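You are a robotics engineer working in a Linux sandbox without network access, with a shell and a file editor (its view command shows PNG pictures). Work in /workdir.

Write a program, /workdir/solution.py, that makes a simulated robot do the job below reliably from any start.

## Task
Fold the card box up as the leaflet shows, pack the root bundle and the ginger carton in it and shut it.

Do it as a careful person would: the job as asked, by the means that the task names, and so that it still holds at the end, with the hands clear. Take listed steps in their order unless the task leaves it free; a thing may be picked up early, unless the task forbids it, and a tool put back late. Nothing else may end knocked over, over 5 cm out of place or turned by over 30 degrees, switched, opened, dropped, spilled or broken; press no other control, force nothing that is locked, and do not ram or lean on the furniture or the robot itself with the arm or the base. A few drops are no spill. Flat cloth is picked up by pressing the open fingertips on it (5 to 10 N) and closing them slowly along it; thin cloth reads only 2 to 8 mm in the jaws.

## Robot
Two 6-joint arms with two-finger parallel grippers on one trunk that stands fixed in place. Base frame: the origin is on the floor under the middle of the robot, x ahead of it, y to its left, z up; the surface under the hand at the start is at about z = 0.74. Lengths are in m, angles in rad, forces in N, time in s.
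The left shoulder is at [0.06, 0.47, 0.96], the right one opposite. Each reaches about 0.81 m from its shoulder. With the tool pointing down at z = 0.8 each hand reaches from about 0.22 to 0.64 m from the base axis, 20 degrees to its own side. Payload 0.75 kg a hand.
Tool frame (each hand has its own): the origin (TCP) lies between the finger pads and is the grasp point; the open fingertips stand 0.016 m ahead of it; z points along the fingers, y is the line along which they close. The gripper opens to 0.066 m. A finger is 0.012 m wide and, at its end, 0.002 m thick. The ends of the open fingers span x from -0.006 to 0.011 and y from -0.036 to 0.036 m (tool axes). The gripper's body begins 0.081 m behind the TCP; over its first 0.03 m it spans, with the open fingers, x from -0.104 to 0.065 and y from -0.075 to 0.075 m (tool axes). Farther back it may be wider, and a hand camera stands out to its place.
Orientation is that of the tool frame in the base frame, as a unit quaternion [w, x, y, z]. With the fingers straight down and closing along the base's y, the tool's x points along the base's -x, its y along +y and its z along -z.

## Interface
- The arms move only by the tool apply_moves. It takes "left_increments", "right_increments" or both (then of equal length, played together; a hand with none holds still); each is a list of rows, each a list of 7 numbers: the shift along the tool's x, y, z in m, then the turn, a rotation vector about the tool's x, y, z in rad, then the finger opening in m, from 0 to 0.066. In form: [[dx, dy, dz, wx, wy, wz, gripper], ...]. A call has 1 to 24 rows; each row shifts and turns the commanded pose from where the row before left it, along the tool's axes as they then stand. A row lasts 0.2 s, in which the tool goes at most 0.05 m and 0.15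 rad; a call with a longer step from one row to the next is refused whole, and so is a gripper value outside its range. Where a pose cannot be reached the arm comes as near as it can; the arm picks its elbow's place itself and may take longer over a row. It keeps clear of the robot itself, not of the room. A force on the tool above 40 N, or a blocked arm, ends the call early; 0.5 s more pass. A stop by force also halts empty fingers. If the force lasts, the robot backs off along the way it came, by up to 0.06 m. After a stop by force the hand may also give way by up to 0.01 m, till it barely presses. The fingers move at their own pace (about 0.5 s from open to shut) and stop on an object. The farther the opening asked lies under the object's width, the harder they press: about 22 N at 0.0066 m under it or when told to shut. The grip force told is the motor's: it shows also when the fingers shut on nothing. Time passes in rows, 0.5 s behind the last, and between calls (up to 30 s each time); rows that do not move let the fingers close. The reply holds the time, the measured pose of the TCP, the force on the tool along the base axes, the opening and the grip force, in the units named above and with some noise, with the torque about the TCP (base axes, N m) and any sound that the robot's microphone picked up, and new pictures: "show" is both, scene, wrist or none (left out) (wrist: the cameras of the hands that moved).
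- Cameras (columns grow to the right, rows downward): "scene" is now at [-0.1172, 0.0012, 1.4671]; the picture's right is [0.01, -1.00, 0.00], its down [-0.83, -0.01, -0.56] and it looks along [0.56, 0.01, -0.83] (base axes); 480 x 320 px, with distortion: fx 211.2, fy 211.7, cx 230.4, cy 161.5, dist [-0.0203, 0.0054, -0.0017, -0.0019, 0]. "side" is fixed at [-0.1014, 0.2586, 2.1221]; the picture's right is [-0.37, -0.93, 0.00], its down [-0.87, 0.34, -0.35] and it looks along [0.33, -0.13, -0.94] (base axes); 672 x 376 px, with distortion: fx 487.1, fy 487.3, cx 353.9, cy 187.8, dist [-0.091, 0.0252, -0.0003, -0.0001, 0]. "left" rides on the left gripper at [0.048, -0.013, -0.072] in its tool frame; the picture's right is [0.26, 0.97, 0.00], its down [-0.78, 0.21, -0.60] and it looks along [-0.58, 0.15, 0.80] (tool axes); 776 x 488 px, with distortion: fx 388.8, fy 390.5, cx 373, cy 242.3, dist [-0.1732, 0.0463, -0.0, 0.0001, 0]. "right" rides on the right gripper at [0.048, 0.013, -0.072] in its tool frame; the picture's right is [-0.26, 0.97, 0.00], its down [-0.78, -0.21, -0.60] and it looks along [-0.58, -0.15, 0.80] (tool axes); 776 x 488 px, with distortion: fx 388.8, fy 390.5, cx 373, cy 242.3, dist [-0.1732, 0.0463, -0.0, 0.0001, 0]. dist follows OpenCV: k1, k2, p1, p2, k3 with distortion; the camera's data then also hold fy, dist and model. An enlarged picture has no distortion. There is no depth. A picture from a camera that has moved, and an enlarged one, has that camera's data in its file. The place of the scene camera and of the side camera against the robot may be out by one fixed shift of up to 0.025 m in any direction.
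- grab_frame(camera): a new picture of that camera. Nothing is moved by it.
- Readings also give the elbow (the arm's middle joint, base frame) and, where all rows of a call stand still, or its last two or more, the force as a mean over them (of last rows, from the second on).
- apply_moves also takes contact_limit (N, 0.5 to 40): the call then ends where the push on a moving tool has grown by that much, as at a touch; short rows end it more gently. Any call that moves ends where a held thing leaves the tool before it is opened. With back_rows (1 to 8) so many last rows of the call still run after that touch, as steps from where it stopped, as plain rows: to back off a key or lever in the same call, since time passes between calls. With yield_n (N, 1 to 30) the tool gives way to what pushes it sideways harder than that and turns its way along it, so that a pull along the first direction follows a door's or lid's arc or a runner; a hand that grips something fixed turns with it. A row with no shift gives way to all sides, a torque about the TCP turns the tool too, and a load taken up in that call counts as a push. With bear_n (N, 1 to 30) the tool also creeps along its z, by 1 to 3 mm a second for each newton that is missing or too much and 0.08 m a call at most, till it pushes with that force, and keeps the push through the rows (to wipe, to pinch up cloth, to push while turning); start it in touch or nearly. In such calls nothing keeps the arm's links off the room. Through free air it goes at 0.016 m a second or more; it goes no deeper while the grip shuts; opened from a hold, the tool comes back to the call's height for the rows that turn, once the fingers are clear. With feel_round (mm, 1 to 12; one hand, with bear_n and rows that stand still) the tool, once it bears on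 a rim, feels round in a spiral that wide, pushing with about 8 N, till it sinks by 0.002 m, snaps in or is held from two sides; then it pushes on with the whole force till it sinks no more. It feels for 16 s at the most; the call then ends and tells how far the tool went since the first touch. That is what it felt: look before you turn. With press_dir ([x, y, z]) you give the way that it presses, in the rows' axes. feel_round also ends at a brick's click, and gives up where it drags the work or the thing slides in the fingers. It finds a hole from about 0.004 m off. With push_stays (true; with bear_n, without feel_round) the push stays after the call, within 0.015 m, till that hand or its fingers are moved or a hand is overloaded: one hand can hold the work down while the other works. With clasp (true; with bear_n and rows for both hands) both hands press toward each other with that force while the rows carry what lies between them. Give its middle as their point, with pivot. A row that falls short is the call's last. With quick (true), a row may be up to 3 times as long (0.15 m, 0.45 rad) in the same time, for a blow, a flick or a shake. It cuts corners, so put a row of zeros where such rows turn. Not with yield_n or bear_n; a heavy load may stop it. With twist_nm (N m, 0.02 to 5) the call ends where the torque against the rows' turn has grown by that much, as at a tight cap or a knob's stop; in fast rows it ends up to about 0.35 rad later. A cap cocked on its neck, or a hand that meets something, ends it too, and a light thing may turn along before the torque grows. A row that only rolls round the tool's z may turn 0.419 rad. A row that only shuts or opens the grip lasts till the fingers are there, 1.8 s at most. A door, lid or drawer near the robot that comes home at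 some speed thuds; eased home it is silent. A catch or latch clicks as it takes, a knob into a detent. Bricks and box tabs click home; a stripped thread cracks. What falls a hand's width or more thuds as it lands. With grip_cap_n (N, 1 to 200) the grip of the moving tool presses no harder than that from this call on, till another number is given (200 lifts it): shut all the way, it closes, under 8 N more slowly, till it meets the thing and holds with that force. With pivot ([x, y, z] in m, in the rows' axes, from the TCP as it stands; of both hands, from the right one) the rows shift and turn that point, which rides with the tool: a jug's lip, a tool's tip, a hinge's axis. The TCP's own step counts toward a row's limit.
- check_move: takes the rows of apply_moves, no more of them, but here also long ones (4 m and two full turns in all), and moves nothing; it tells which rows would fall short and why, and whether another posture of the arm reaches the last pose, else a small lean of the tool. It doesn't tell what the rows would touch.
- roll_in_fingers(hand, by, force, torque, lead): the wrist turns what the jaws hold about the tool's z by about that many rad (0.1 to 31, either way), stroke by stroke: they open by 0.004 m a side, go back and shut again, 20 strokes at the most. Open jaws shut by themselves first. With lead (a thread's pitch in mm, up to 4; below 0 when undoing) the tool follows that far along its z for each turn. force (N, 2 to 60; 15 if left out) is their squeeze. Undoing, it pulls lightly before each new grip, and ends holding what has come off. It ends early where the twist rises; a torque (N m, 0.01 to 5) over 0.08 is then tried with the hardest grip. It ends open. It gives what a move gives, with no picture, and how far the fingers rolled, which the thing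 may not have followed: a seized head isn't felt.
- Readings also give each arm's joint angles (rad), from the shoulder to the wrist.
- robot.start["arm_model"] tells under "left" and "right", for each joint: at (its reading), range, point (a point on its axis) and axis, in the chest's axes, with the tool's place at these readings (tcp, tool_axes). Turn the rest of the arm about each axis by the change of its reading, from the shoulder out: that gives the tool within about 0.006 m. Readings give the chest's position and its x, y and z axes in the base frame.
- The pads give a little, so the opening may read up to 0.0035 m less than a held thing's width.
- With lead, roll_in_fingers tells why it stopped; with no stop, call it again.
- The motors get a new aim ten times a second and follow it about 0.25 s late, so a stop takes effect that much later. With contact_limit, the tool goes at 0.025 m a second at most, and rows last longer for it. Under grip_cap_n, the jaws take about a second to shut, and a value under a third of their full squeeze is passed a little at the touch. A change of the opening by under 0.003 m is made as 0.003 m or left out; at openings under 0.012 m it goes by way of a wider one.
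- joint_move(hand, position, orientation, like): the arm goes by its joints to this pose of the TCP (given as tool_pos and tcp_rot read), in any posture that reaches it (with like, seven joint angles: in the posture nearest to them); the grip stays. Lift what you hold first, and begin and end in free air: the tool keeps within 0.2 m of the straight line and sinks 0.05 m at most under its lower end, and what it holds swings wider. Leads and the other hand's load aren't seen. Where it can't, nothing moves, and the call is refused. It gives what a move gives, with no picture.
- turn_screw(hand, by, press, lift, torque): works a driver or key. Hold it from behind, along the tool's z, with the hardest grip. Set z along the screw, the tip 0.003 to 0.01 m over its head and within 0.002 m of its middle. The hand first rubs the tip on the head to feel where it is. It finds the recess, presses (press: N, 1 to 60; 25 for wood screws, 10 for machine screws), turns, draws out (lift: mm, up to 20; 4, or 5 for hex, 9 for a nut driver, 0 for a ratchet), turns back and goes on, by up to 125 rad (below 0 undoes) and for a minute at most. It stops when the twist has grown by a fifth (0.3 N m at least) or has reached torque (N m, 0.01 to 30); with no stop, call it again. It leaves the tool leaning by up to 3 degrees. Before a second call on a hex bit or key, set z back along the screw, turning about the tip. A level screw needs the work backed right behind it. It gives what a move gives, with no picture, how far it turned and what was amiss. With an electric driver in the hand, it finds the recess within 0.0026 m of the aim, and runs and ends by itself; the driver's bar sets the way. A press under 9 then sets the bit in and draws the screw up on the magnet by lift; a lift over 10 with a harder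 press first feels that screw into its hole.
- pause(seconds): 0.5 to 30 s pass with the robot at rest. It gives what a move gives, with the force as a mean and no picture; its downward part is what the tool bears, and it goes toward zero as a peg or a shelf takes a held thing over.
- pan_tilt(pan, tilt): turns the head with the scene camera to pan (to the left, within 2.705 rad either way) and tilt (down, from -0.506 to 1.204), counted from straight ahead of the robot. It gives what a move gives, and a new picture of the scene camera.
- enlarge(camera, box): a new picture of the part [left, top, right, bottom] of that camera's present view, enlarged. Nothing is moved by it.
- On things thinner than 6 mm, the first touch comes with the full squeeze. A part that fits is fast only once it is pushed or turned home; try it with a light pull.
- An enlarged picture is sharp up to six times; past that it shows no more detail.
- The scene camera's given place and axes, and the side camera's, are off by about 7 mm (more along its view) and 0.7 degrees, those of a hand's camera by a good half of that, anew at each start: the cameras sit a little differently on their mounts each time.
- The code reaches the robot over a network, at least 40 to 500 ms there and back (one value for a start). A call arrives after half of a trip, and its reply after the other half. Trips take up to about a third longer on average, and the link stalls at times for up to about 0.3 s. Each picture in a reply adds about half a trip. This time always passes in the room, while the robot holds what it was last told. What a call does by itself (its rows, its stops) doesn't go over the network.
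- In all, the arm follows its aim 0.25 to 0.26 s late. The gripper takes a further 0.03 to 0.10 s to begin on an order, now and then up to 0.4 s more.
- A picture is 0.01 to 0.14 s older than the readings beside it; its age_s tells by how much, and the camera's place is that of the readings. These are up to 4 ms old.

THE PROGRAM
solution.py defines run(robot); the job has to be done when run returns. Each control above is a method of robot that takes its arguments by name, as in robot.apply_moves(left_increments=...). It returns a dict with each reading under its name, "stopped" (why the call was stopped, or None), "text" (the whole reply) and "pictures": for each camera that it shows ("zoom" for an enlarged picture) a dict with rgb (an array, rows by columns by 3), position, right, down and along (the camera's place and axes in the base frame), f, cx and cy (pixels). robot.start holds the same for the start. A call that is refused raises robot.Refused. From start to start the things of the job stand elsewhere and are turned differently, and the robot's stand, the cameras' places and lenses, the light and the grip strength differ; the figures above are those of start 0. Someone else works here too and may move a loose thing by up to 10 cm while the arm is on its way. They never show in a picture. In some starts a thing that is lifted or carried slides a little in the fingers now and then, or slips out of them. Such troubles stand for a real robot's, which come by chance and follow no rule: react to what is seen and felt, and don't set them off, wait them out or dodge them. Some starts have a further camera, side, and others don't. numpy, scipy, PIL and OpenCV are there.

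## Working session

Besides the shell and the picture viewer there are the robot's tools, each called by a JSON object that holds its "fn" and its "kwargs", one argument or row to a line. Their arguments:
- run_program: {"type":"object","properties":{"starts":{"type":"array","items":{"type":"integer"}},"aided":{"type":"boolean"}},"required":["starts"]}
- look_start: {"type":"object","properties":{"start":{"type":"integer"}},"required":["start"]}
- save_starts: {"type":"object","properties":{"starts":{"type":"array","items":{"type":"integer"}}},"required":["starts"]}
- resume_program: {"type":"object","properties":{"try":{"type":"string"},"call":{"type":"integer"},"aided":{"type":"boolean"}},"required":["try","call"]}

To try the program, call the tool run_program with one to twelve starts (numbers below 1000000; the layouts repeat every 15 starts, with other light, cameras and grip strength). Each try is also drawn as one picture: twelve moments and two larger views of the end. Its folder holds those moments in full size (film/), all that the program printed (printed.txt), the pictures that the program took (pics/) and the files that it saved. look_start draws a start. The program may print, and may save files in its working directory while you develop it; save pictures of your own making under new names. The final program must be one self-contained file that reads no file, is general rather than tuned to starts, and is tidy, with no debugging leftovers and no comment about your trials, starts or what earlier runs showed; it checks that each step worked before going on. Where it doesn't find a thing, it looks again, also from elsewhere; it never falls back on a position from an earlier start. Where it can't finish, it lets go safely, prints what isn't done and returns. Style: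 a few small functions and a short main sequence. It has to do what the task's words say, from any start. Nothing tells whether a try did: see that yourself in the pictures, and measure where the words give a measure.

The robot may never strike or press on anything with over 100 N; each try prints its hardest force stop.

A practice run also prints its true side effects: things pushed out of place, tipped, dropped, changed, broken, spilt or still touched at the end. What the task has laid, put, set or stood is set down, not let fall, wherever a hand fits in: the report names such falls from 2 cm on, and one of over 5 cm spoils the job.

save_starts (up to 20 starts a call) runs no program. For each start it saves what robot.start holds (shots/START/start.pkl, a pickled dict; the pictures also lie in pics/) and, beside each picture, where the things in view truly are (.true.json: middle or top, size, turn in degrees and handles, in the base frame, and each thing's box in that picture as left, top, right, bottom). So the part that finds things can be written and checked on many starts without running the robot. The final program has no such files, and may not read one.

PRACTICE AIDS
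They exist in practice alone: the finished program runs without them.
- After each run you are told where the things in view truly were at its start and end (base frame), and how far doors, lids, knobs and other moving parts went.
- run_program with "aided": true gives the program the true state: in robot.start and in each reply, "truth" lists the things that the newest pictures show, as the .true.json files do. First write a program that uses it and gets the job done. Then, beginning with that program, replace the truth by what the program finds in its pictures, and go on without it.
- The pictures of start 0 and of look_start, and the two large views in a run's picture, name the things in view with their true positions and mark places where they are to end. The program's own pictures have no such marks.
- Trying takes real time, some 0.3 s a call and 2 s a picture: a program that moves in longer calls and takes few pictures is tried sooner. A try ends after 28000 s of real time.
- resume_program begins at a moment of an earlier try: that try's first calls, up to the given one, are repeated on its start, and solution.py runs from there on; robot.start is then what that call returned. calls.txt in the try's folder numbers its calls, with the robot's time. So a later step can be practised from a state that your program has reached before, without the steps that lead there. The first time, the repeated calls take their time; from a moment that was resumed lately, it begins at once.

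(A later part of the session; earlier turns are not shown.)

```bash
cd /workdir; cat dev/e_see.py dev/f_place.py
```

```text
# ---------------------------------------------------------------- finding the box and the items

ITEM = np.array([(x, y, z) for x in (-0.055, 0.055) for y in (-0.025, 0.025) for z in (0.0, 0.022)])
LABEL = np.array([(x, y, 22) for x in range(-20, 21, 2) for y in range(-18, 19, 2)]) / 1000
AROUND_ITEM = np.array([(x, y, 11) for x in range(-66, 67, 2) for y in range(-36, 37, 2)]) / 1000
LOOSE_PANELS = ("back", "lid", "side+", "side-", "front", "wing+", "wing-")
MAP_MIDDLE = vec(140, 200)
PANEL_MAP = np.zeros((530, 281), np.uint8)      # the flat blank's panels by number, a pixel to a millimetre
for number, (*_, outline) in enumerate(PANELS.values()):
    cv2.fillPoly(PANEL_MAP, [np.int32((outline + MAP_MIDDLE) * 8)], number + 1, shift=3)
RIMS = [edge_points([np.array(outline) / 1000], 0.005) for *_, outline in PANELS.values()]
RIM, RIM_NORMAL = (np.concatenate(part) for part in zip(*RIMS))
RIM_PANEL = np.concatenate([[number] * len(points) for number, (points, _) in enumerate(RIMS)])


def search(view, colours, solids, yaws, around):
    """Try a thing at every place on the table and at these turns; solids(pose) gives its convex parts' corners.
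    Returns for each place how well it matches the picture, and the poses."""
    z, cell = TABLE + CARD, 0.004
    half = int(max(np.linalg.norm(s[:, :2], axis=1).max() for s in solids(np.zeros(3))) / cell) + 25
    xs, ys = np.arange(0.12 - half * cell, 0.72 + half * cell, cell), np.arange(-0.66 - half * cell, 0.66 + half * cell, cell)
    grid = np.stack(np.broadcast_arrays(xs[:, None], ys[None], z), -1)
    top = np.float32(sample(colours, view.project(grid)) * ((xs > 0.08) & (xs < 0.85))[:, None])
    scores = []
    for yaw in yaws:
        shape = np.zeros((2 * half + 1,) * 2, np.uint8)
        for solid in solids(vec(*around[:2], yaw)):
            shadow = view.position + (solid - view.position) * (z - view.position[2]) / (solid[:, 2:] - view.position[2])
            corners = ((shadow[:, :2] - around[:2]) / cell + half)[:, ::-1]
            cv2.fillConvexPoly(shape, cv2.convexHull(np.int32(np.round(corners * 8))), 1, shift=3)
        template = 2.0 * shape - cv2.dilate(shape, np.ones((9, 9))) - 0.7 * cv2.erode(shape, np.ones((9, 9)))
        template = cv2.GaussianBlur(np.float32(template / np.abs(template).sum()), (0, 0), 1)
        scores.append(cv2.matchTemplate(top, template, cv2.TM_CCORR))
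    places = grid[half:-half, half:-half, :2]
    return np.max(scores, 0).ravel(), np.dstack([places, yaws[np.argmax(scores, 0)]]).reshape(-1, 3)


def search_box(view, box, swing):
    """The box's rough pose, wherever it is, turned by up to so many degrees."""
    scores, poses = search(view, view.card_or_table(), lambda pose: Box(pose, box.angles).solids(),
                           box.pose[2] + np.radians(np.arange(-swing, swing, 3)), box.pose)
    return Box(poses[scores.argmax()], box.angles), scores.max()


def centred(view, colours, pose):
    """An item's pose, made exact by the middle and the long axis of its patch in the picture."""
    for _ in range(3):
        points = placed(pose, AROUND_ITEM)
        patch = points[sample(colours, view.project(points)) > 0, :2]
        x, y = np.linalg.eigh(np.cov(patch.T))[1][:, 1]
        pose = vec(*patch.mean(0), np.arctan2(y, x))
    return pose


def search_items(view, box, around):
    """Poses of the items that lie on the table beside the box, the best match first."""
    colours, labels = view.things_and_labels()
    for solid in box.solids():
        cv2.fillConvexPoly(colours, cv2.convexHull(np.int32(view.project(solid))), -0.2)
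    scores, poses = search(view, colours, lambda pose: [placed(pose, ITEM)], np.radians(np.arange(0, 180, 4)), around)
    items = []
    while scores.max() > 0.45:
        pose = poses[scores.argmax()]
        scores[np.linalg.norm(poses[:, :2] - pose[:2], axis=1) < 0.06] = 0
        if sample(labels, view.project(placed(pose, LABEL))).mean() > 0.42:
            items.append(centred(view, colours, pose))
    return items


def on_panels(box, numbers, points):
    """Points of the flat blank where their panels have taken them, and those panels' axes."""
    R, p = (np.array(part)[numbers] for part in zip(*map(box.frame, PANELS)))
    return np.einsum("nij,nj->ni", R, points) + p, R


def card_behind(view, box, points):
    """How far behind each point the camera's ray first meets the card."""
    distance = np.linalg.norm(points - view.position, axis=1)
    nearest = np.full(len(points), np.inf)
    for number, (R, p) in enumerate(map(box.frame, PANELS)):
        eye, rays = R.T @ (view.position - p), (points - view.position) @ R / distance[:, None]
        way = -eye[2] / (rays[:, 2] + 1e-9)
        x, y = np.int32(np.clip((eye + rays * way[:, None])[:, :2] * 1000 + MAP_MIDDLE + 0.5, 0, (280, 529))).T
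        nearest = np.where((PANEL_MAP[y, x] == number + 1) & (way > 0), np.minimum(nearest, way), nearest)
    return nearest - distance


class Edges:
    """The edges of the box that a camera should see, against the table or against other card."""

    def __init__(self, view, box):
        points, R = on_panels(box, RIM_PANEL, RIM)
        out, face = np.einsum("nij,nj->ni", R, RIM_NORMAL), R[:, :, 2]
        aside = unit(np.cross(np.cross(face, out), points - view.position))
        aside *= np.sign((aside * out).sum(1))[:, None]
        lift = np.sign((aside * face).sum(1))[:, None] * CARD / 2
        behind = np.minimum(*(card_behind(view, box, points + face * lift + aside * way) for way in (0.002, 0.005)))
        seen = (card_behind(view, box, points - out * 0.001) > -0.005) & (behind > 0.006)
        self.view, self.on_table = view, np.isinf(behind[seen])
        self.numbers, self.points = RIM_PANEL[seen], (RIM + UP * lift)[seen]
        self.pixels = self.draw(box)
        along = view.project((points + face * lift + np.cross(face, out) * 0.001)[seen]) - self.pixels
        self.millimetre = view.project((points + face * lift + aside * 0.001)[seen]) - self.pixels
        self.outward = unit(np.c_[along[:, 1], -along[:, 0]] + 1e-9)
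        self.outward *= np.sign((self.outward * self.millimetre).sum(1))[:, None]
        self.length = np.linalg.norm(along, axis=1) / view.scale

    def draw(self, box):
        return self.view.project(on_panels(box, self.numbers, self.points)[0])

    def beside(self, image, millimetres, pixels=None):
        """An image's values so far inside and outside of each edge."""
        pixels = self.pixels if pixels is None else pixels
        return (sample(image, pixels + self.millimetre * way) for way in (-millimetres, millimetres))


def adjust(box, panels, misfit, spread):
    """The box with its pose and some angles changed a little, so as to make misfit(box) small."""
    start, spread = np.r_[box.pose, [box.angles[panel] for panel in panels]], spread * np.r_[0.01, 0.01, 0.05, [4] * len(panels)]

    def model(x):
        return Box(x[:3], {**box.angles, **dict(zip(panels, x[3:]))})

    return model(least_squares(lambda x: np.r_[misfit(model(x)), (x - start) / spread], start, x_scale=spread, max_nfev=12).x)


class Looks:
    """What one picture says about the box."""

    def __init__(self, view):
        self.view, self.colours, self.level = view, view.card_or_table(), view.card_level()
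        self.shade = cv2.GaussianBlur(np.log(view.rgb[..., 0] + np.float32(20)), (0, 0), 0.7) * 150
        self.lines = cv2.GaussianBlur(np.hypot(*np.gradient(self.shade)), (0, 0), 0.8)

    def area(self, box):
        area = np.zeros(self.colours.shape, np.uint8)
        for solid in box.solids():
            cv2.fillConvexPoly(area, cv2.convexHull(np.int32(self.view.project(solid) * 8)), 1, shift=3)
        return np.float32(area)

    def evidence(self, box):
        """How much of the box's edges and of its area the picture bears out."""
        edges = Edges(self.view, box)
        inside, outside = edges.beside(self.colours, 2.5)
        sharp = np.minimum(sample(self.lines, edges.pixels - edges.millimetre) / 10, 1) - 0.3
        lines = np.where(edges.on_table, (inside - outside - np.abs(inside * outside)) / 2, sharp * (inside > 0))
        return lines @ edges.length + (self.colours * self.area(box)).sum() / self.view.scale ** 2 / 40

    def agreement(self, box):
        """The share of the box's outline that is in view, and the share of that which lies where it should."""
        edges = Edges(self.view, box)
        (inside, outside), broad = edges.beside(self.colours, 3), next(edges.beside(self.area(box), 3)) > 0.9
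        outline = edges.on_table & broad
        known = outline & (np.abs(inside) > 0.5) & (np.abs(outside) > 0.5)
        return known.sum() / max(outline.sum(), 1), np.sum(known & (inside - outside > 1.5)) / max(known.sum(), 1)

    def shift(self, box, panels):
        """Move the whole box onto the card in the picture."""
        for width in (9, 4):
            edges = Edges(self.view, box)
            blurred, drawn, known = (cv2.GaussianBlur(image, (0, 0), 0.7 * width * self.view.scale)
                                     for image in (self.colours, 2 * self.area(box) - 1, np.abs(self.colours)))
            expected, weight = (np.array([*edges.beside(image, width / 2)]) for image in (drawn, known))
            seen, weight = blurred / np.maximum(known, 0.2), weight.min(0) ** 3 * edges.on_table
            box = adjust(box, panels, lambda box: (([*edges.beside(seen, width / 2, edges.draw(box))] - expected) * weight).ravel(), 2)
        return box

    def settle(self, box, panels):
        """Fit the pose and some angles to the nearest edges."""
        for reach in (4, 2.5):
            edges = Edges(self.view, box)
            inside, outside = edges.beside(self.colours, 4)
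            found, good = nearest_edges(self.level, edges.pixels, edges.outward, reach)
            good &= edges.on_table & (inside > 0.5) & (outside < -0.5)
            contrast = np.sign(np.subtract(*edges.beside(self.shade, 1.5)))
            for sign in (1, -1):
                inner, clear = nearest_edges(self.shade * sign, edges.pixels, edges.outward, reach / 2)
                clear &= ~edges.on_table & (contrast == sign) & (inside > 0.5) & (outside > 0.5)
                found[clear], good = inner[clear], good | clear
            weight = good * np.where(edges.on_table, 1, 0.4)
            box = adjust(box, panels, lambda box: np.arctan(((edges.draw(box) - found) * edges.outward).sum(1) * 3 / reach) * weight, 1)
        return box

    def scan(self, box, panel):
        """The box with one crease at whatever angle the picture bears out best."""
        likely = box.angles[panel]
        return max((box.bent({panel: angle}) for angle in likely + np.arange(-96, 97, 4) if -25 < angle < 112),
                   key=lambda box: self.evidence(box) - min(0.2 * abs(box.angles[panel] - likely), 5))

    def fit(self, box, hoped):
        """Fit the box's pose and its loose creases, whether or not a fold has come out as hoped."""
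        guesses = []
        for guess in [box.bent(hoped)] + [box] * bool(hoped):
            guess = self.shift(guess, guess.loose())
            guess = self.settle(guess, guess.loose())
            for panel in hoped:
                guess = self.scan(guess, panel)
                guess = self.settle(guess, guess.loose())
            guesses.append((self.evidence(guess) - 3 * len(guesses), guess))
        return max(guesses, key=lambda guess: guess[0])[1]


def zoom_on(rig, points, margin=0.035):
    """An enlarged picture of the head camera that holds these points."""
    pixels = rig.scene.project(np.concatenate([points + vec(x, y, 0) * margin for x in (-1, 1) for y in (-1, 1)]))
    size = vec(*rig.scene.rgb.shape[1::-1])
    half = size / 2 * np.clip((np.ptp(pixels, axis=0) / size).max(), 1 / 6, 1)
    middle = np.clip((pixels.min(0) + pixels.max(0)) / 2, half, size - half)
    picture = rig.call("enlarge", camera="scene", box=np.r_[middle - half, middle + half].tolist())["pictures"]["zoom"]
    return View(picture, rig.scene.position, rig.scene.axes)


def overviews(rig):
    """Pictures of the table: from the head, and then from each hand, first of the middle and then of its own side."""
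    yield View(rig.call("grab_frame", camera="scene")["pictures"]["scene"], rig.scene.position, rig.scene.axes)
    for aside in (0.05, 0.35):
        for hand in HANDS:
            rig.travel(hand, *look_pose(rig[hand], vec(0.4, aside * SIDE[hand], TABLE), -70 * SIDE[hand], 0, 0, 0.42), OPEN)
            view = hand_view(rig, hand)[0]
            park(rig, [hand])
            yield view


def look(rig, box, hoped=None):
    """Fit the box to a close picture; returns it where the picture bears it out."""
    hoped = hoped or {}
    looks = Looks(zoom_on(rig, np.concatenate(box.solids() + box.bent(hoped).solids())))
    found = looks.fit(box, hoped)
    seen, right = looks.agreement(found)
    return found if seen > 0.12 and right > 0.7 else None


def survey(rig, box, hoped=None):
    """With the hands away, find where the box is and how its creases came out."""
    park(rig)
    found, views = look(rig, box, hoped), overviews(rig)
    while not found:
        view = next(views, None)
        if view is None:
            raise Failed("the box is not to be seen as it should be")
        rough = max((search_box(view, guess, 60) for guess in (box, box.bent(hoped or {}))), key=lambda match: match[1])[0]
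        found = (look(rig, Box(rough.pose, box.angles), hoped) or
                 look(rig, Box(rough.pose, box.angles), {**{p: box.angles[p] for p in LOOSE_PANELS}, **(hoped or {})}))
    box.pose, box.angles = found.pose, found.angles


def find_blank(rig, box):
    """Search the table for the flat blank, and find how the head camera stands to it."""
    rig.scene = given = View(rig.call("grab_frame", camera="scene")["pictures"]["scene"])
    for view in overviews(rig):
        box.pose = search_box(view, Box(vec(0.38, 0, 0)), 180)[0].pose
        close = zoom_on(rig, np.concatenate(box.solids()), 0.05)
        close = locate_camera(close, box.pose, np.ones(close.rgb.shape[:2], np.float32), search=0.03)[0]
        seen, right = Looks(close).agreement(box)
        note(rig, "blank %s %.2f %.2f" % (box.pose, seen, right))
        if seen > 0.3 and right > 0.6:
            rig.scene = View(given.picture, close.position, close.axes)
            return
    raise Failed("the flat box is not to be seen")


def near(pose, goal, distance, degrees):
    return np.linalg.norm((pose - goal)[:2]) < distance and abs(wrap(pose[2] - goal[2])) < np.radians(degrees)


def confirm(rig, box):
    """Make sure that nobody has moved the box."""
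    found = look(rig, box)
    if not found or not near(found.pose, box.pose, 0.006, 3):
        raise Failed("the box is no longer where it was")


# ---------------------------------------------------------------- bringing the blank to the work place

LID_AWAY, TURNING_PLACE = vec(0.335, 0.0, -np.pi / 2), vec(0.325, -0.13)
DRAG_SPOTS = [vec(s * x, y, 0) / 1000 for s in (1, -1) for x, y in
              ((50, -155), (100, -105), (105, -45), (105, 45), (100, 100), (95, 210), (40, 285), (40, 0), (40, 190))]
HAND_CORNERS = np.array([(x, s * y, -d) for s in (1, -1) for x, y, d in (
    (22, 75, 88), (-22, 75, 88), (72, 34, 82), (72, 34, 127), (-112, 30, 108), (-112, 30, 160))]) / 1000


def low_corner(R):
    """How far the lowest corner of the closed fingertips lies under their middle."""
    return np.abs(R[2]) @ vec(0.007, 0.002, 0.0018)


def reach_of(hand, point):
    return np.linalg.norm((point - shoulder(hand))[..., :2], axis=-1)


def poking(hand, point):
    """Tool axes for a fingertip at a point: upright close by, leaning out where the arm would be stretched."""
    x, y, _ = point - shoulder(hand)
    return attitude(np.degrees(np.arctan2(y, x)), np.clip((np.hypot(x, y) - 0.45) * 270, 0, 30), 0)


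def near_leaflet(points):
    """How far points reach into the far left of the table, where the leaflet stands."""
    x, y, _ = points.T
    return max(0, np.minimum(y - 0.12, x - 0.55 + 0.17 * y).max())


def intrusion(tip, R):
    """How far a hand reaches into the robot's own stand, or towards the leaflet."""
    corners = tip + HAND_CORNERS @ R.T
    return max(np.minimum(0.186 - corners[:, 0], 0.845 - corners[:, 2]).max(), near_leaflet(corners))


def offset_to(pose, goal):
    return vec(*(goal - pose)[:2], wrap(goal[2] - pose[2]))


def next_goal(pose):
    """The work place or, where the blank would sweep into the leaflet, a place to the right at which to turn it."""
    corners = np.c_[OUTLINE, np.zeros(len(OUTLINE))]
    for goal in LID_AWAY, vec(*TURNING_PLACE, -1.0), vec(*TURNING_PLACE, pose[2] - 0.5):
        depths = [near_leaflet(placed(pose + offset_to(pose, goal) * t, corners)) for t in np.linspace(0, 1, 30)]
        if max(depths) < depths[0] + 0.005:
            return goal
    return vec(*TURNING_PLACE, pose[2])


def drag_tracks(pose, goal):
    """Tracks for a fingertip of each hand that take the blank as far towards a pose as they can.
    Where no two can be found, one fingertip draws it nearer."""
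    options = []
    for part, turning in ((1.15, 1), (0.9, 1), (0.7, 1), (0.45, 1), (0.25, 1), (1.1, 0), (0.6, 0)):
        change = part * offset_to(pose, goal) * [1, 1, turning]
        steps = int(np.linalg.norm(change * [1, 1, 0.25]) / 0.01) + 2
        tracks = np.stack([placed(pose + change * t, DRAG_SPOTS, TABLE + CARD) for t in np.linspace(0, 1, steps)], 1)
        usable = {hand: [(t, reach_of(hand, t).max()) for t in tracks if 0.3 < reach_of(hand, t).min()
                         and reach_of(hand, t).max() < 0.58 and not any(intrusion(p, poking(hand, p)) for p in t)]
                  for hand in HANDS}
        if not turning:
            options += [(part - far - 2, {hand: t}, change) for hand in HANDS for t, far in usable[hand]]
        for (left, far), (right, farther) in itertools.product(*usable.values()) if turning else ():
            apart = np.linalg.norm(left[0] - right[0])
            if apart > 0.24 and (left - right)[:, 1].min() > 0.14:
                options.append((part + 2 * apart - far - farther, {"left": left, "right": right}, change))
    if not options:
        raise Failed("the blank is out of reach")
    return max(options, key=lambda option: option[0])[1:]


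def drag(rig, box):
    """Press the closed fingertips on the flat blank and draw it along the table. One that pushes outwards digs in
    by itself; the others have to press harder."""
    tracks, change = drag_tracks(box.pose, next_goal(box.pose))
    paths = {}
    for hand, track in tracks.items():
        poses = [(p, poking(hand, p)) for p in [track[0]] * 2 + list(track)]
        stroke, outward = track[-1] - track[0], np.subtract(*reach_of(hand, track[[-1, 0]]))
        force = 5 + 5 * min((np.linalg.norm(stroke) - outward) / max(np.linalg.norm(stroke), 0.02), 1.4)
        paths[hand] = [(p + UP * low_corner(R), R, 0.0, -UP * force) for p, R in poses]
        come_down(rig, hand, paths[hand][0][0] + UP * 0.005, paths[hand][0][1], 0.0, box if len(paths) == 1 else None)
    rig.follow(paths)
    box.pose = box.pose + 0.8 * change


def place_blank(rig, box):
    """Bring the flat blank before the robot, with its lid pointing away."""
    for _ in range(20):
        if near(box.pose, LID_AWAY, 0.012, 4):
            return
        attempt(rig, drag, box)
        survey(rig, box)
    raise Failed("the blank could not be brought to the work place")
```

```bash
cd /workdir; cat dev/g_fold.py dev/h_front.py
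```

```text
# ---------------------------------------------------------------- folding moves

HAND_AT = {"+": "right", "-": "left"}
SIGN = {"+": 1, "-": -1}
TIP_BEYOND = 0.0018         # from the point that the arm aims to the very end of a finger


def other(hand):
    return HANDS[1 - HANDS.index(hand)]


def across(box, hand, tilt, roll=0):
    """Tool axes of a hand that points across the box from its own side; with roll 90 its camera faces the lid."""
    return attitude(np.degrees(box.pose[2]) + 90 - 90 * SIDE[hand], tilt, roll * SIDE[hand])


def fan(out, up, angle):
    """Along a panel that is folded by an angle, and the normal of its inner face."""
    c, s = np.cos(np.radians(angle)), np.sin(np.radians(angle))
    return c * out + s * up, c * up - s * out


def by_finger(end, R, way, opening):
    """The aim that puts the end of one finger at a point; that finger lies this way from the other."""
    return end - R[:, 2] * TIP_BEYOND - R[:, 1] * np.sign(R[:, 1] @ way) * opening / 2


def press_on(rig, hand, point, R, box=None, force=12):
    """Hold the card down with the closed fingertips."""
    point = point + UP * low_corner(R)
    come_down(rig, hand, point + UP * 0.005, R, 0.0, box)
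    rig.move(hand, point, push=-UP * force, rows=3)


def pinch(rig, hand):
    """Shut the fingers on a single card."""
    rig.set_grip(hand, 0.0, rows=3)
    if not 0.0006 < rig[hand].width < 0.006:
        raise Failed("the %s hand has not got hold of the card" % hand)


def nip_up(rig, hand, box, panel, along, width, R, stages=((12, 12), (18, 8), (26, 0)), cap=10):
    """Open a gap under a flat flap: one finger stands on its neighbour, the other nips its edge and lifts it."""
    point, out, up, axis = box.crease(panel)
    point = point + axis * along
    inner = point + out * (width - 0.0625) + up * CARD / 2

    def pose(angle, opening=None):
        reach = point + fan(out, up, angle)[0] * width - fan(out, up, angle)[1] * CARD / 2 - inner
        tilt = turn(axis * np.arctan2(reach @ up, reach @ out))
        return inner + tilt @ (out * (opening or np.linalg.norm(reach)) / 2 + up * low_corner(R)), tilt @ R

    tip, tilted = pose(0.4, OPEN)
    come_down(rig, hand, tip + up * 0.006, tilted, OPEN, box)
    rig.move(hand, tip, push=-up * 12, rows=4)
    rig.follow({hand: [(*pose(0.4), 0.046, -up * 12)] * 4}, grip_cap_n=cap)
    note(rig, "nipped", hand, box)
    angle = 0
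    for goal, seconds in stages:
        rig.follow({hand: [(*pose(a), 0.046, -up * 12) for a in np.arange(angle + 2, goal + 1, 2)]})
        note(rig, "raised", hand, box)
        if rig[hand].width < 0.055:
            break
        angle = goal
        if seconds:
            wait(rig, seconds)
    rig.follow({hand: [(*pose(angle, OPEN), OPEN, -up * 3)] * 3}, grip_cap_n=200)
    rig.move(hand, rig[hand].aim[0] + up * 0.02 + out * 0.005, R)
    note(rig, "free")


class Scoop:
    """A hand that folds a flap from underneath, with its lower finger."""

    def __init__(self, rig, hand, box, panel, width, heading):
        self.rig, self.hand, self.box, self.width, self.heading = rig, hand, box, width, heading
        self.crease = box.crease(panel)

    def pose(self, angle, radius, force=0):
        point, out, up, _ = self.crease
        radial, normal = fan(out, up, angle)
        R = facing(self.box, self.heading, np.interp(angle, [30, 120], [55, 48]), 90 * SIDE[self.hand])
        end = point + radial * radius - normal * (CARD / 2 + 0.002 * (angle > 130))
        return low_finger(end, R), R, OPEN, normal * force

    def into_gap(self):
        """Feel for the table, and slip into the small gap under a flap that has been nipped."""
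        rig, hand, out = self.rig, self.hand, self.crease[1]
        tip, R = self.pose(0, self.width + 0.004)[:2]
        come_down(rig, hand, tip + UP * 0.005, R, OPEN)
        rig.move(hand, tip, push=-UP * 4, rows=4)
        note(rig, "touch", hand, self.box)
        tip[2] = rig[hand].pose()[0][2]
        rig.follow({hand: [(tip + UP * rise - out * way, R, OPEN, np.zeros(3)) for way, rise in
                           ((0, 0), (0.002, 0.0008), (0.004, 0.0014), (0.007, 0.002), (0.01, 0.003), (0.012, 0.005))]})
        note(rig, "under", hand, self.box)

    def under_lifted(self):
        """Go under a flap that the other hand has lifted off the table."""
        tip, R = self.pose(0, self.width + 0.016)[:2]
        come_down(self.rig, self.hand, tip + UP * 0.003, R, OPEN)
        self.rig.move(self.hand, self.pose(0, self.width - 0.011)[0] + UP * 0.002, rows=3)
        note(self.rig, "under", self.hand, self.box)

    def fold(self, angle, seconds):
        """Fold the flap over, keep it there for a while and let it come back."""
        rig, hand, width = self.rig, self.hand, self.width
        rig.follow({hand: [self.pose(a, width - min(0.008 + a / 6000, 0.014), 2 + a / 40)
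                           for a in np.linspace(12, angle, int(angle / 6))]})
        note(rig, "sweep", hand, self.box)
        wait(rig, seconds)
        rig.follow({hand: [self.pose(a, width - 0.012) for a in np.linspace(angle, 0.42 * angle, 9)[1:]]})
        rig.move(hand, rig[hand].aim[0] + self.crease[1] * 0.015)
        note(rig, "free")


def fold_ear(rig, hand, box, ear, angle, seconds):
    """Pinch an ear from above, turn it about its crease well past square, and bring it back."""
    s, end, axes = SIGN[ear[-1]], (1 if ear.startswith("back") else -1), box.frame("base")[0]
    point, out, inward = box.at(s * 77.6, end * 73.2, 34), axes[:, 1] * end, axes[:, 0] * -s

    def pose(angle, opening=0.0):
        radial = fan(out, inward, angle)[0]
        return point + radial * 0.036, attitude(np.degrees(np.arctan2(radial[1], radial[0])), 14, 0), opening, np.zeros(3)

    start = box.angles[ear]
    come_down(rig, hand, *pose(start, 0.03)[:3])
    pinch(rig, hand)
    note(rig, "pinched", hand, box)
    rig.follow({hand: [pose(t) for t in np.arange(start + 7, angle + 1, 7)] + [pose(angle)]})
    note(rig, "ear", hand, box)
    wait(rig, seconds)
    rig.follow({hand: [pose(t) for t in np.linspace(angle, 90, 9)[1:]]})
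    rig.set_grip(hand, 0.024)
    note(rig, "free")


# ---------------------------------------------------------------- carrying

def facing(box, degrees, tilt, roll=0):
    """Tool axes of a hand that points so many degrees to the left of the way from the front wall to the lid."""
    return attitude(np.degrees(box.pose[2]) + 90 + degrees, tilt, roll)


class Hold:
    """A hand that pinches a side wall of the box."""

    def __init__(self, rig, hand, box, side, along, R):
        self.rig, self.hand, self.box, self.pitch = rig, hand, box, 0.0
        come_down(rig, hand, box.at(SIGN[side] * 100.6, along, 0, "side" + side), R, 0.034, box)
        pinch(rig, hand)
        note(rig, "pinched", hand, box)

    def bring(self, goal):
        """Slide the box to a pose, and see that it has come along."""
        for _ in range(3):
            if near(self.box.pose, goal, 0.008, 3):
                return self
            self.carry(goal)
            found = look(self.rig, self.box)
            if not found or self.rig[self.hand].width < 0.0006:
                break
            self.box.pose = found.pose
        raise Failed("the box has slipped in the fingers")

    def carry(self, pose=None, pitch=0.0):
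        """Slide the box to a pose, and tip it over its front edge (or, below 0, its back edge) by so many degrees."""
        start, arm = np.r_[self.box.pose, self.pitch], self.rig[self.hand]
        change = np.r_[self.box.pose if pose is None else pose, pitch] - start
        change[2] = wrap(change[2])
        frames = []
        for t in np.linspace(0, 1, int(np.linalg.norm(change / [0.012, 0.012, 0.06, 2])) + 3):
            x, y, yaw, pitch = start + change * t
            frames.append((about(2, yaw) @ about(0, np.radians(pitch)), vec(x, y, TABLE + 0.0767 * abs(np.sin(np.radians(pitch))))))
        point, R = frames[0][0].T @ (arm.aim[0] - frames[0][1]), frames[0][0].T @ arm.aim[1]
        self.rig.follow({self.hand: [(origin + axes @ point, axes @ R, 0.0, np.zeros(3)) for axes, origin in frames[1:]]})
        self.box.pose, self.pitch = (start + change)[:3], (start + change)[3]
        note(self.rig, "carried", self.hand, self.box)

    def let_go(self):
        if self.pitch:
            self.carry()
        self.rig.set_grip(self.hand, 0.03)
        go_up(self.rig, self.hand)


def low_finger(end, R, opening=OPEN):
    """The aim that puts the end of the lower finger at a point, but not into the table."""
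    return by_finger(vec(end[0], end[1], max(end[2], TABLE + 0.002 * abs(R[2, 1]))), R, -UP, opening)


def front_bent(box, front, over):
    """The box with its front wall raised, and the inner wall bent over from it by so many degrees."""
    top = np.interp(over, [0, 20, 100, 180], [0, 11, 85, 90])
    return box.bent({"front": front, "top": top, "inner": over - top})


def raise_front(rig, hand, box):
    """With the lower finger, stand the front wall up and bend the inner wall over till it lies level."""
    path, wide = [], rig[hand].grip
    for t in np.linspace(0, 4, 33)[0 if wide else 3:]:
        front, over, spot, tilt, opening, force = (np.interp(t, range(5), values) for values in (
            [0, 45, 88, 89, 83], [0, 15, 22, 60, 92], [-168, -164, -163, -160, -156], [48, 46, 44, 40, 35],
            wide * vec(1, 1, 1, 0.8, 0.5), [1, 1, 1, 3, 5]))
        bent, R = front_bent(box, front, over), facing(box, 0, tilt, 90 * SIDE[hand])
        path.append((low_finger(bent.at(0, spot, -1.5, "inner"), R, opening), R, opening,
                     bent.frame("inner")[0][:, 2] * force))
    for part in np.array_split(np.arange(len(path)), 4):
        rig.follow({hand: [path[i] for i in part]})
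        note(rig, "front", hand, box)
    rig.move(hand, box.at(0, -160, 66), step=0.008)
    box.angles["inner"] = 8


def straddling(box, hand, stage):
    """Stages 0 to 3 of rolling the front wall over: one finger on the inner wall, the other behind the front wall."""
    front, over, spot, tilt, gap, force = (np.interp(stage, range(4), values) for values in (
        [57, 84, 86, 89], [94, 94, 130, 158], [-164, -164, -169, -179], [56, 25, 3, 0], [0, 1, 6, 2], [0, 3, 5, 3]))
    bent, R = front_bent(box, front, over), facing(box, 0, tilt, 90 * SIDE[hand])
    end, inward = bent.at(0, spot, -1.5, "inner"), bent.frame("front")[0][:, 2]
    opening = (end - bent.at(0, -100, -1.5 - gap, "front")) @ inward / abs(R[:, 1] @ inward)
    return by_finger(end, R, inward, opening), R, opening, -UP * force


def insist(rig, hand, path):
    """Follow a path although the card slides between the fingers, and make up for any lag in height on the next."""
    arm = rig[hand]
    for _ in range(3):
        with contextlib.suppress(Slipped):
            rig.follow({hand: path})
            break
        path = path[-1:] * 2
        arm.lower(SAG)
    lag = arm.pose()[0][2] - path[-1][0][2]
    note(rig, "insist %.1f" % (lag * 1000), hand, Box(vec(0, 0, np.pi)))
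    arm.lower(np.clip(0.8 * lag, -0.005, 0.005))
    return lag


def roll(rig, hand, box, start, end):
    """Go through some stages of rolling the front wall, forwards or back; False where the hand is held up."""
    stages = np.linspace(start, end, 12 * abs(end - start) + 1)[1:]
    return all(insist(rig, hand, [straddling(box, hand, stage) for stage in some]) < 0.013 for some in stages.reshape(-1, 3))


def squeeze(rig, hand, box):
    """Squeeze the wall's two layers together till the tabs reach their slots. That takes fingertips at the very
    foot of the inner wall: higher up, their friction keeps it from riding over the floor."""
    tip, R, opening, push = straddling(box, hand, 3)
    for stroke in range(8):
        for _ in range(3):
            if abs(insist(rig, hand, [(tip - UP * 0.0006 * stroke, R, opening, push)] * 2)) < 0.0012:
                break
        rig.set_grip(hand, 0.0, rows=3)
        note(rig, "squeezed %.4f" % rig[hand].width)
        if rig[hand].width < 0.0095:
            return True
        opening = rig[hand].width + 0.004
        rig.set_grip(hand, opening)
    return False


def seat(rig, hand):
    """With a light grip, push the inner wall down till its tabs click."""
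    rig.set_grip(hand, 0.0, rows=3, grip_cap_n=7)
    tip = rig[hand].pose()[0]
    for force in (16, 21, 26):
        with contextlib.suppress(Slipped):
            rig.move(hand, tip - UP * 0.004, push=-UP * force, rows=3)
        note(rig, "seat %d" % force)
        if rig.clicks >= 2:
            break
    with contextlib.suppress(Slipped):
        rig.move(hand, rig[hand].pose()[0], rows=2)
    rig.set_grip(hand, 0.03, grip_cap_n=200)


def roll_over(rig, hand, box):
    """Stand the creased front wall up while the other hand holds the box, fold the inner wall down and lock it."""
    tip, R, opening, _ = straddling(box, hand, 0)
    outside = tip - box.frame("base")[0][:, 1] * 0.075
    come_down(rig, hand, outside, R, opening)
    rig.move(hand, tip, step=0.008)
    standing = roll(rig, hand, box, 0, 1)
    park(rig, [other(hand)])
    if standing and roll(rig, hand, box, 1, 3) and squeeze(rig, hand, box):
        seat(rig, hand)
    else:
        print("The inner wall does not go right down.")
        roll(rig, hand, box, 2, 0)
        insist(rig, hand, rig[hand].line(outside, R, OPEN, step=0.008))
    go_up(rig, hand)
```

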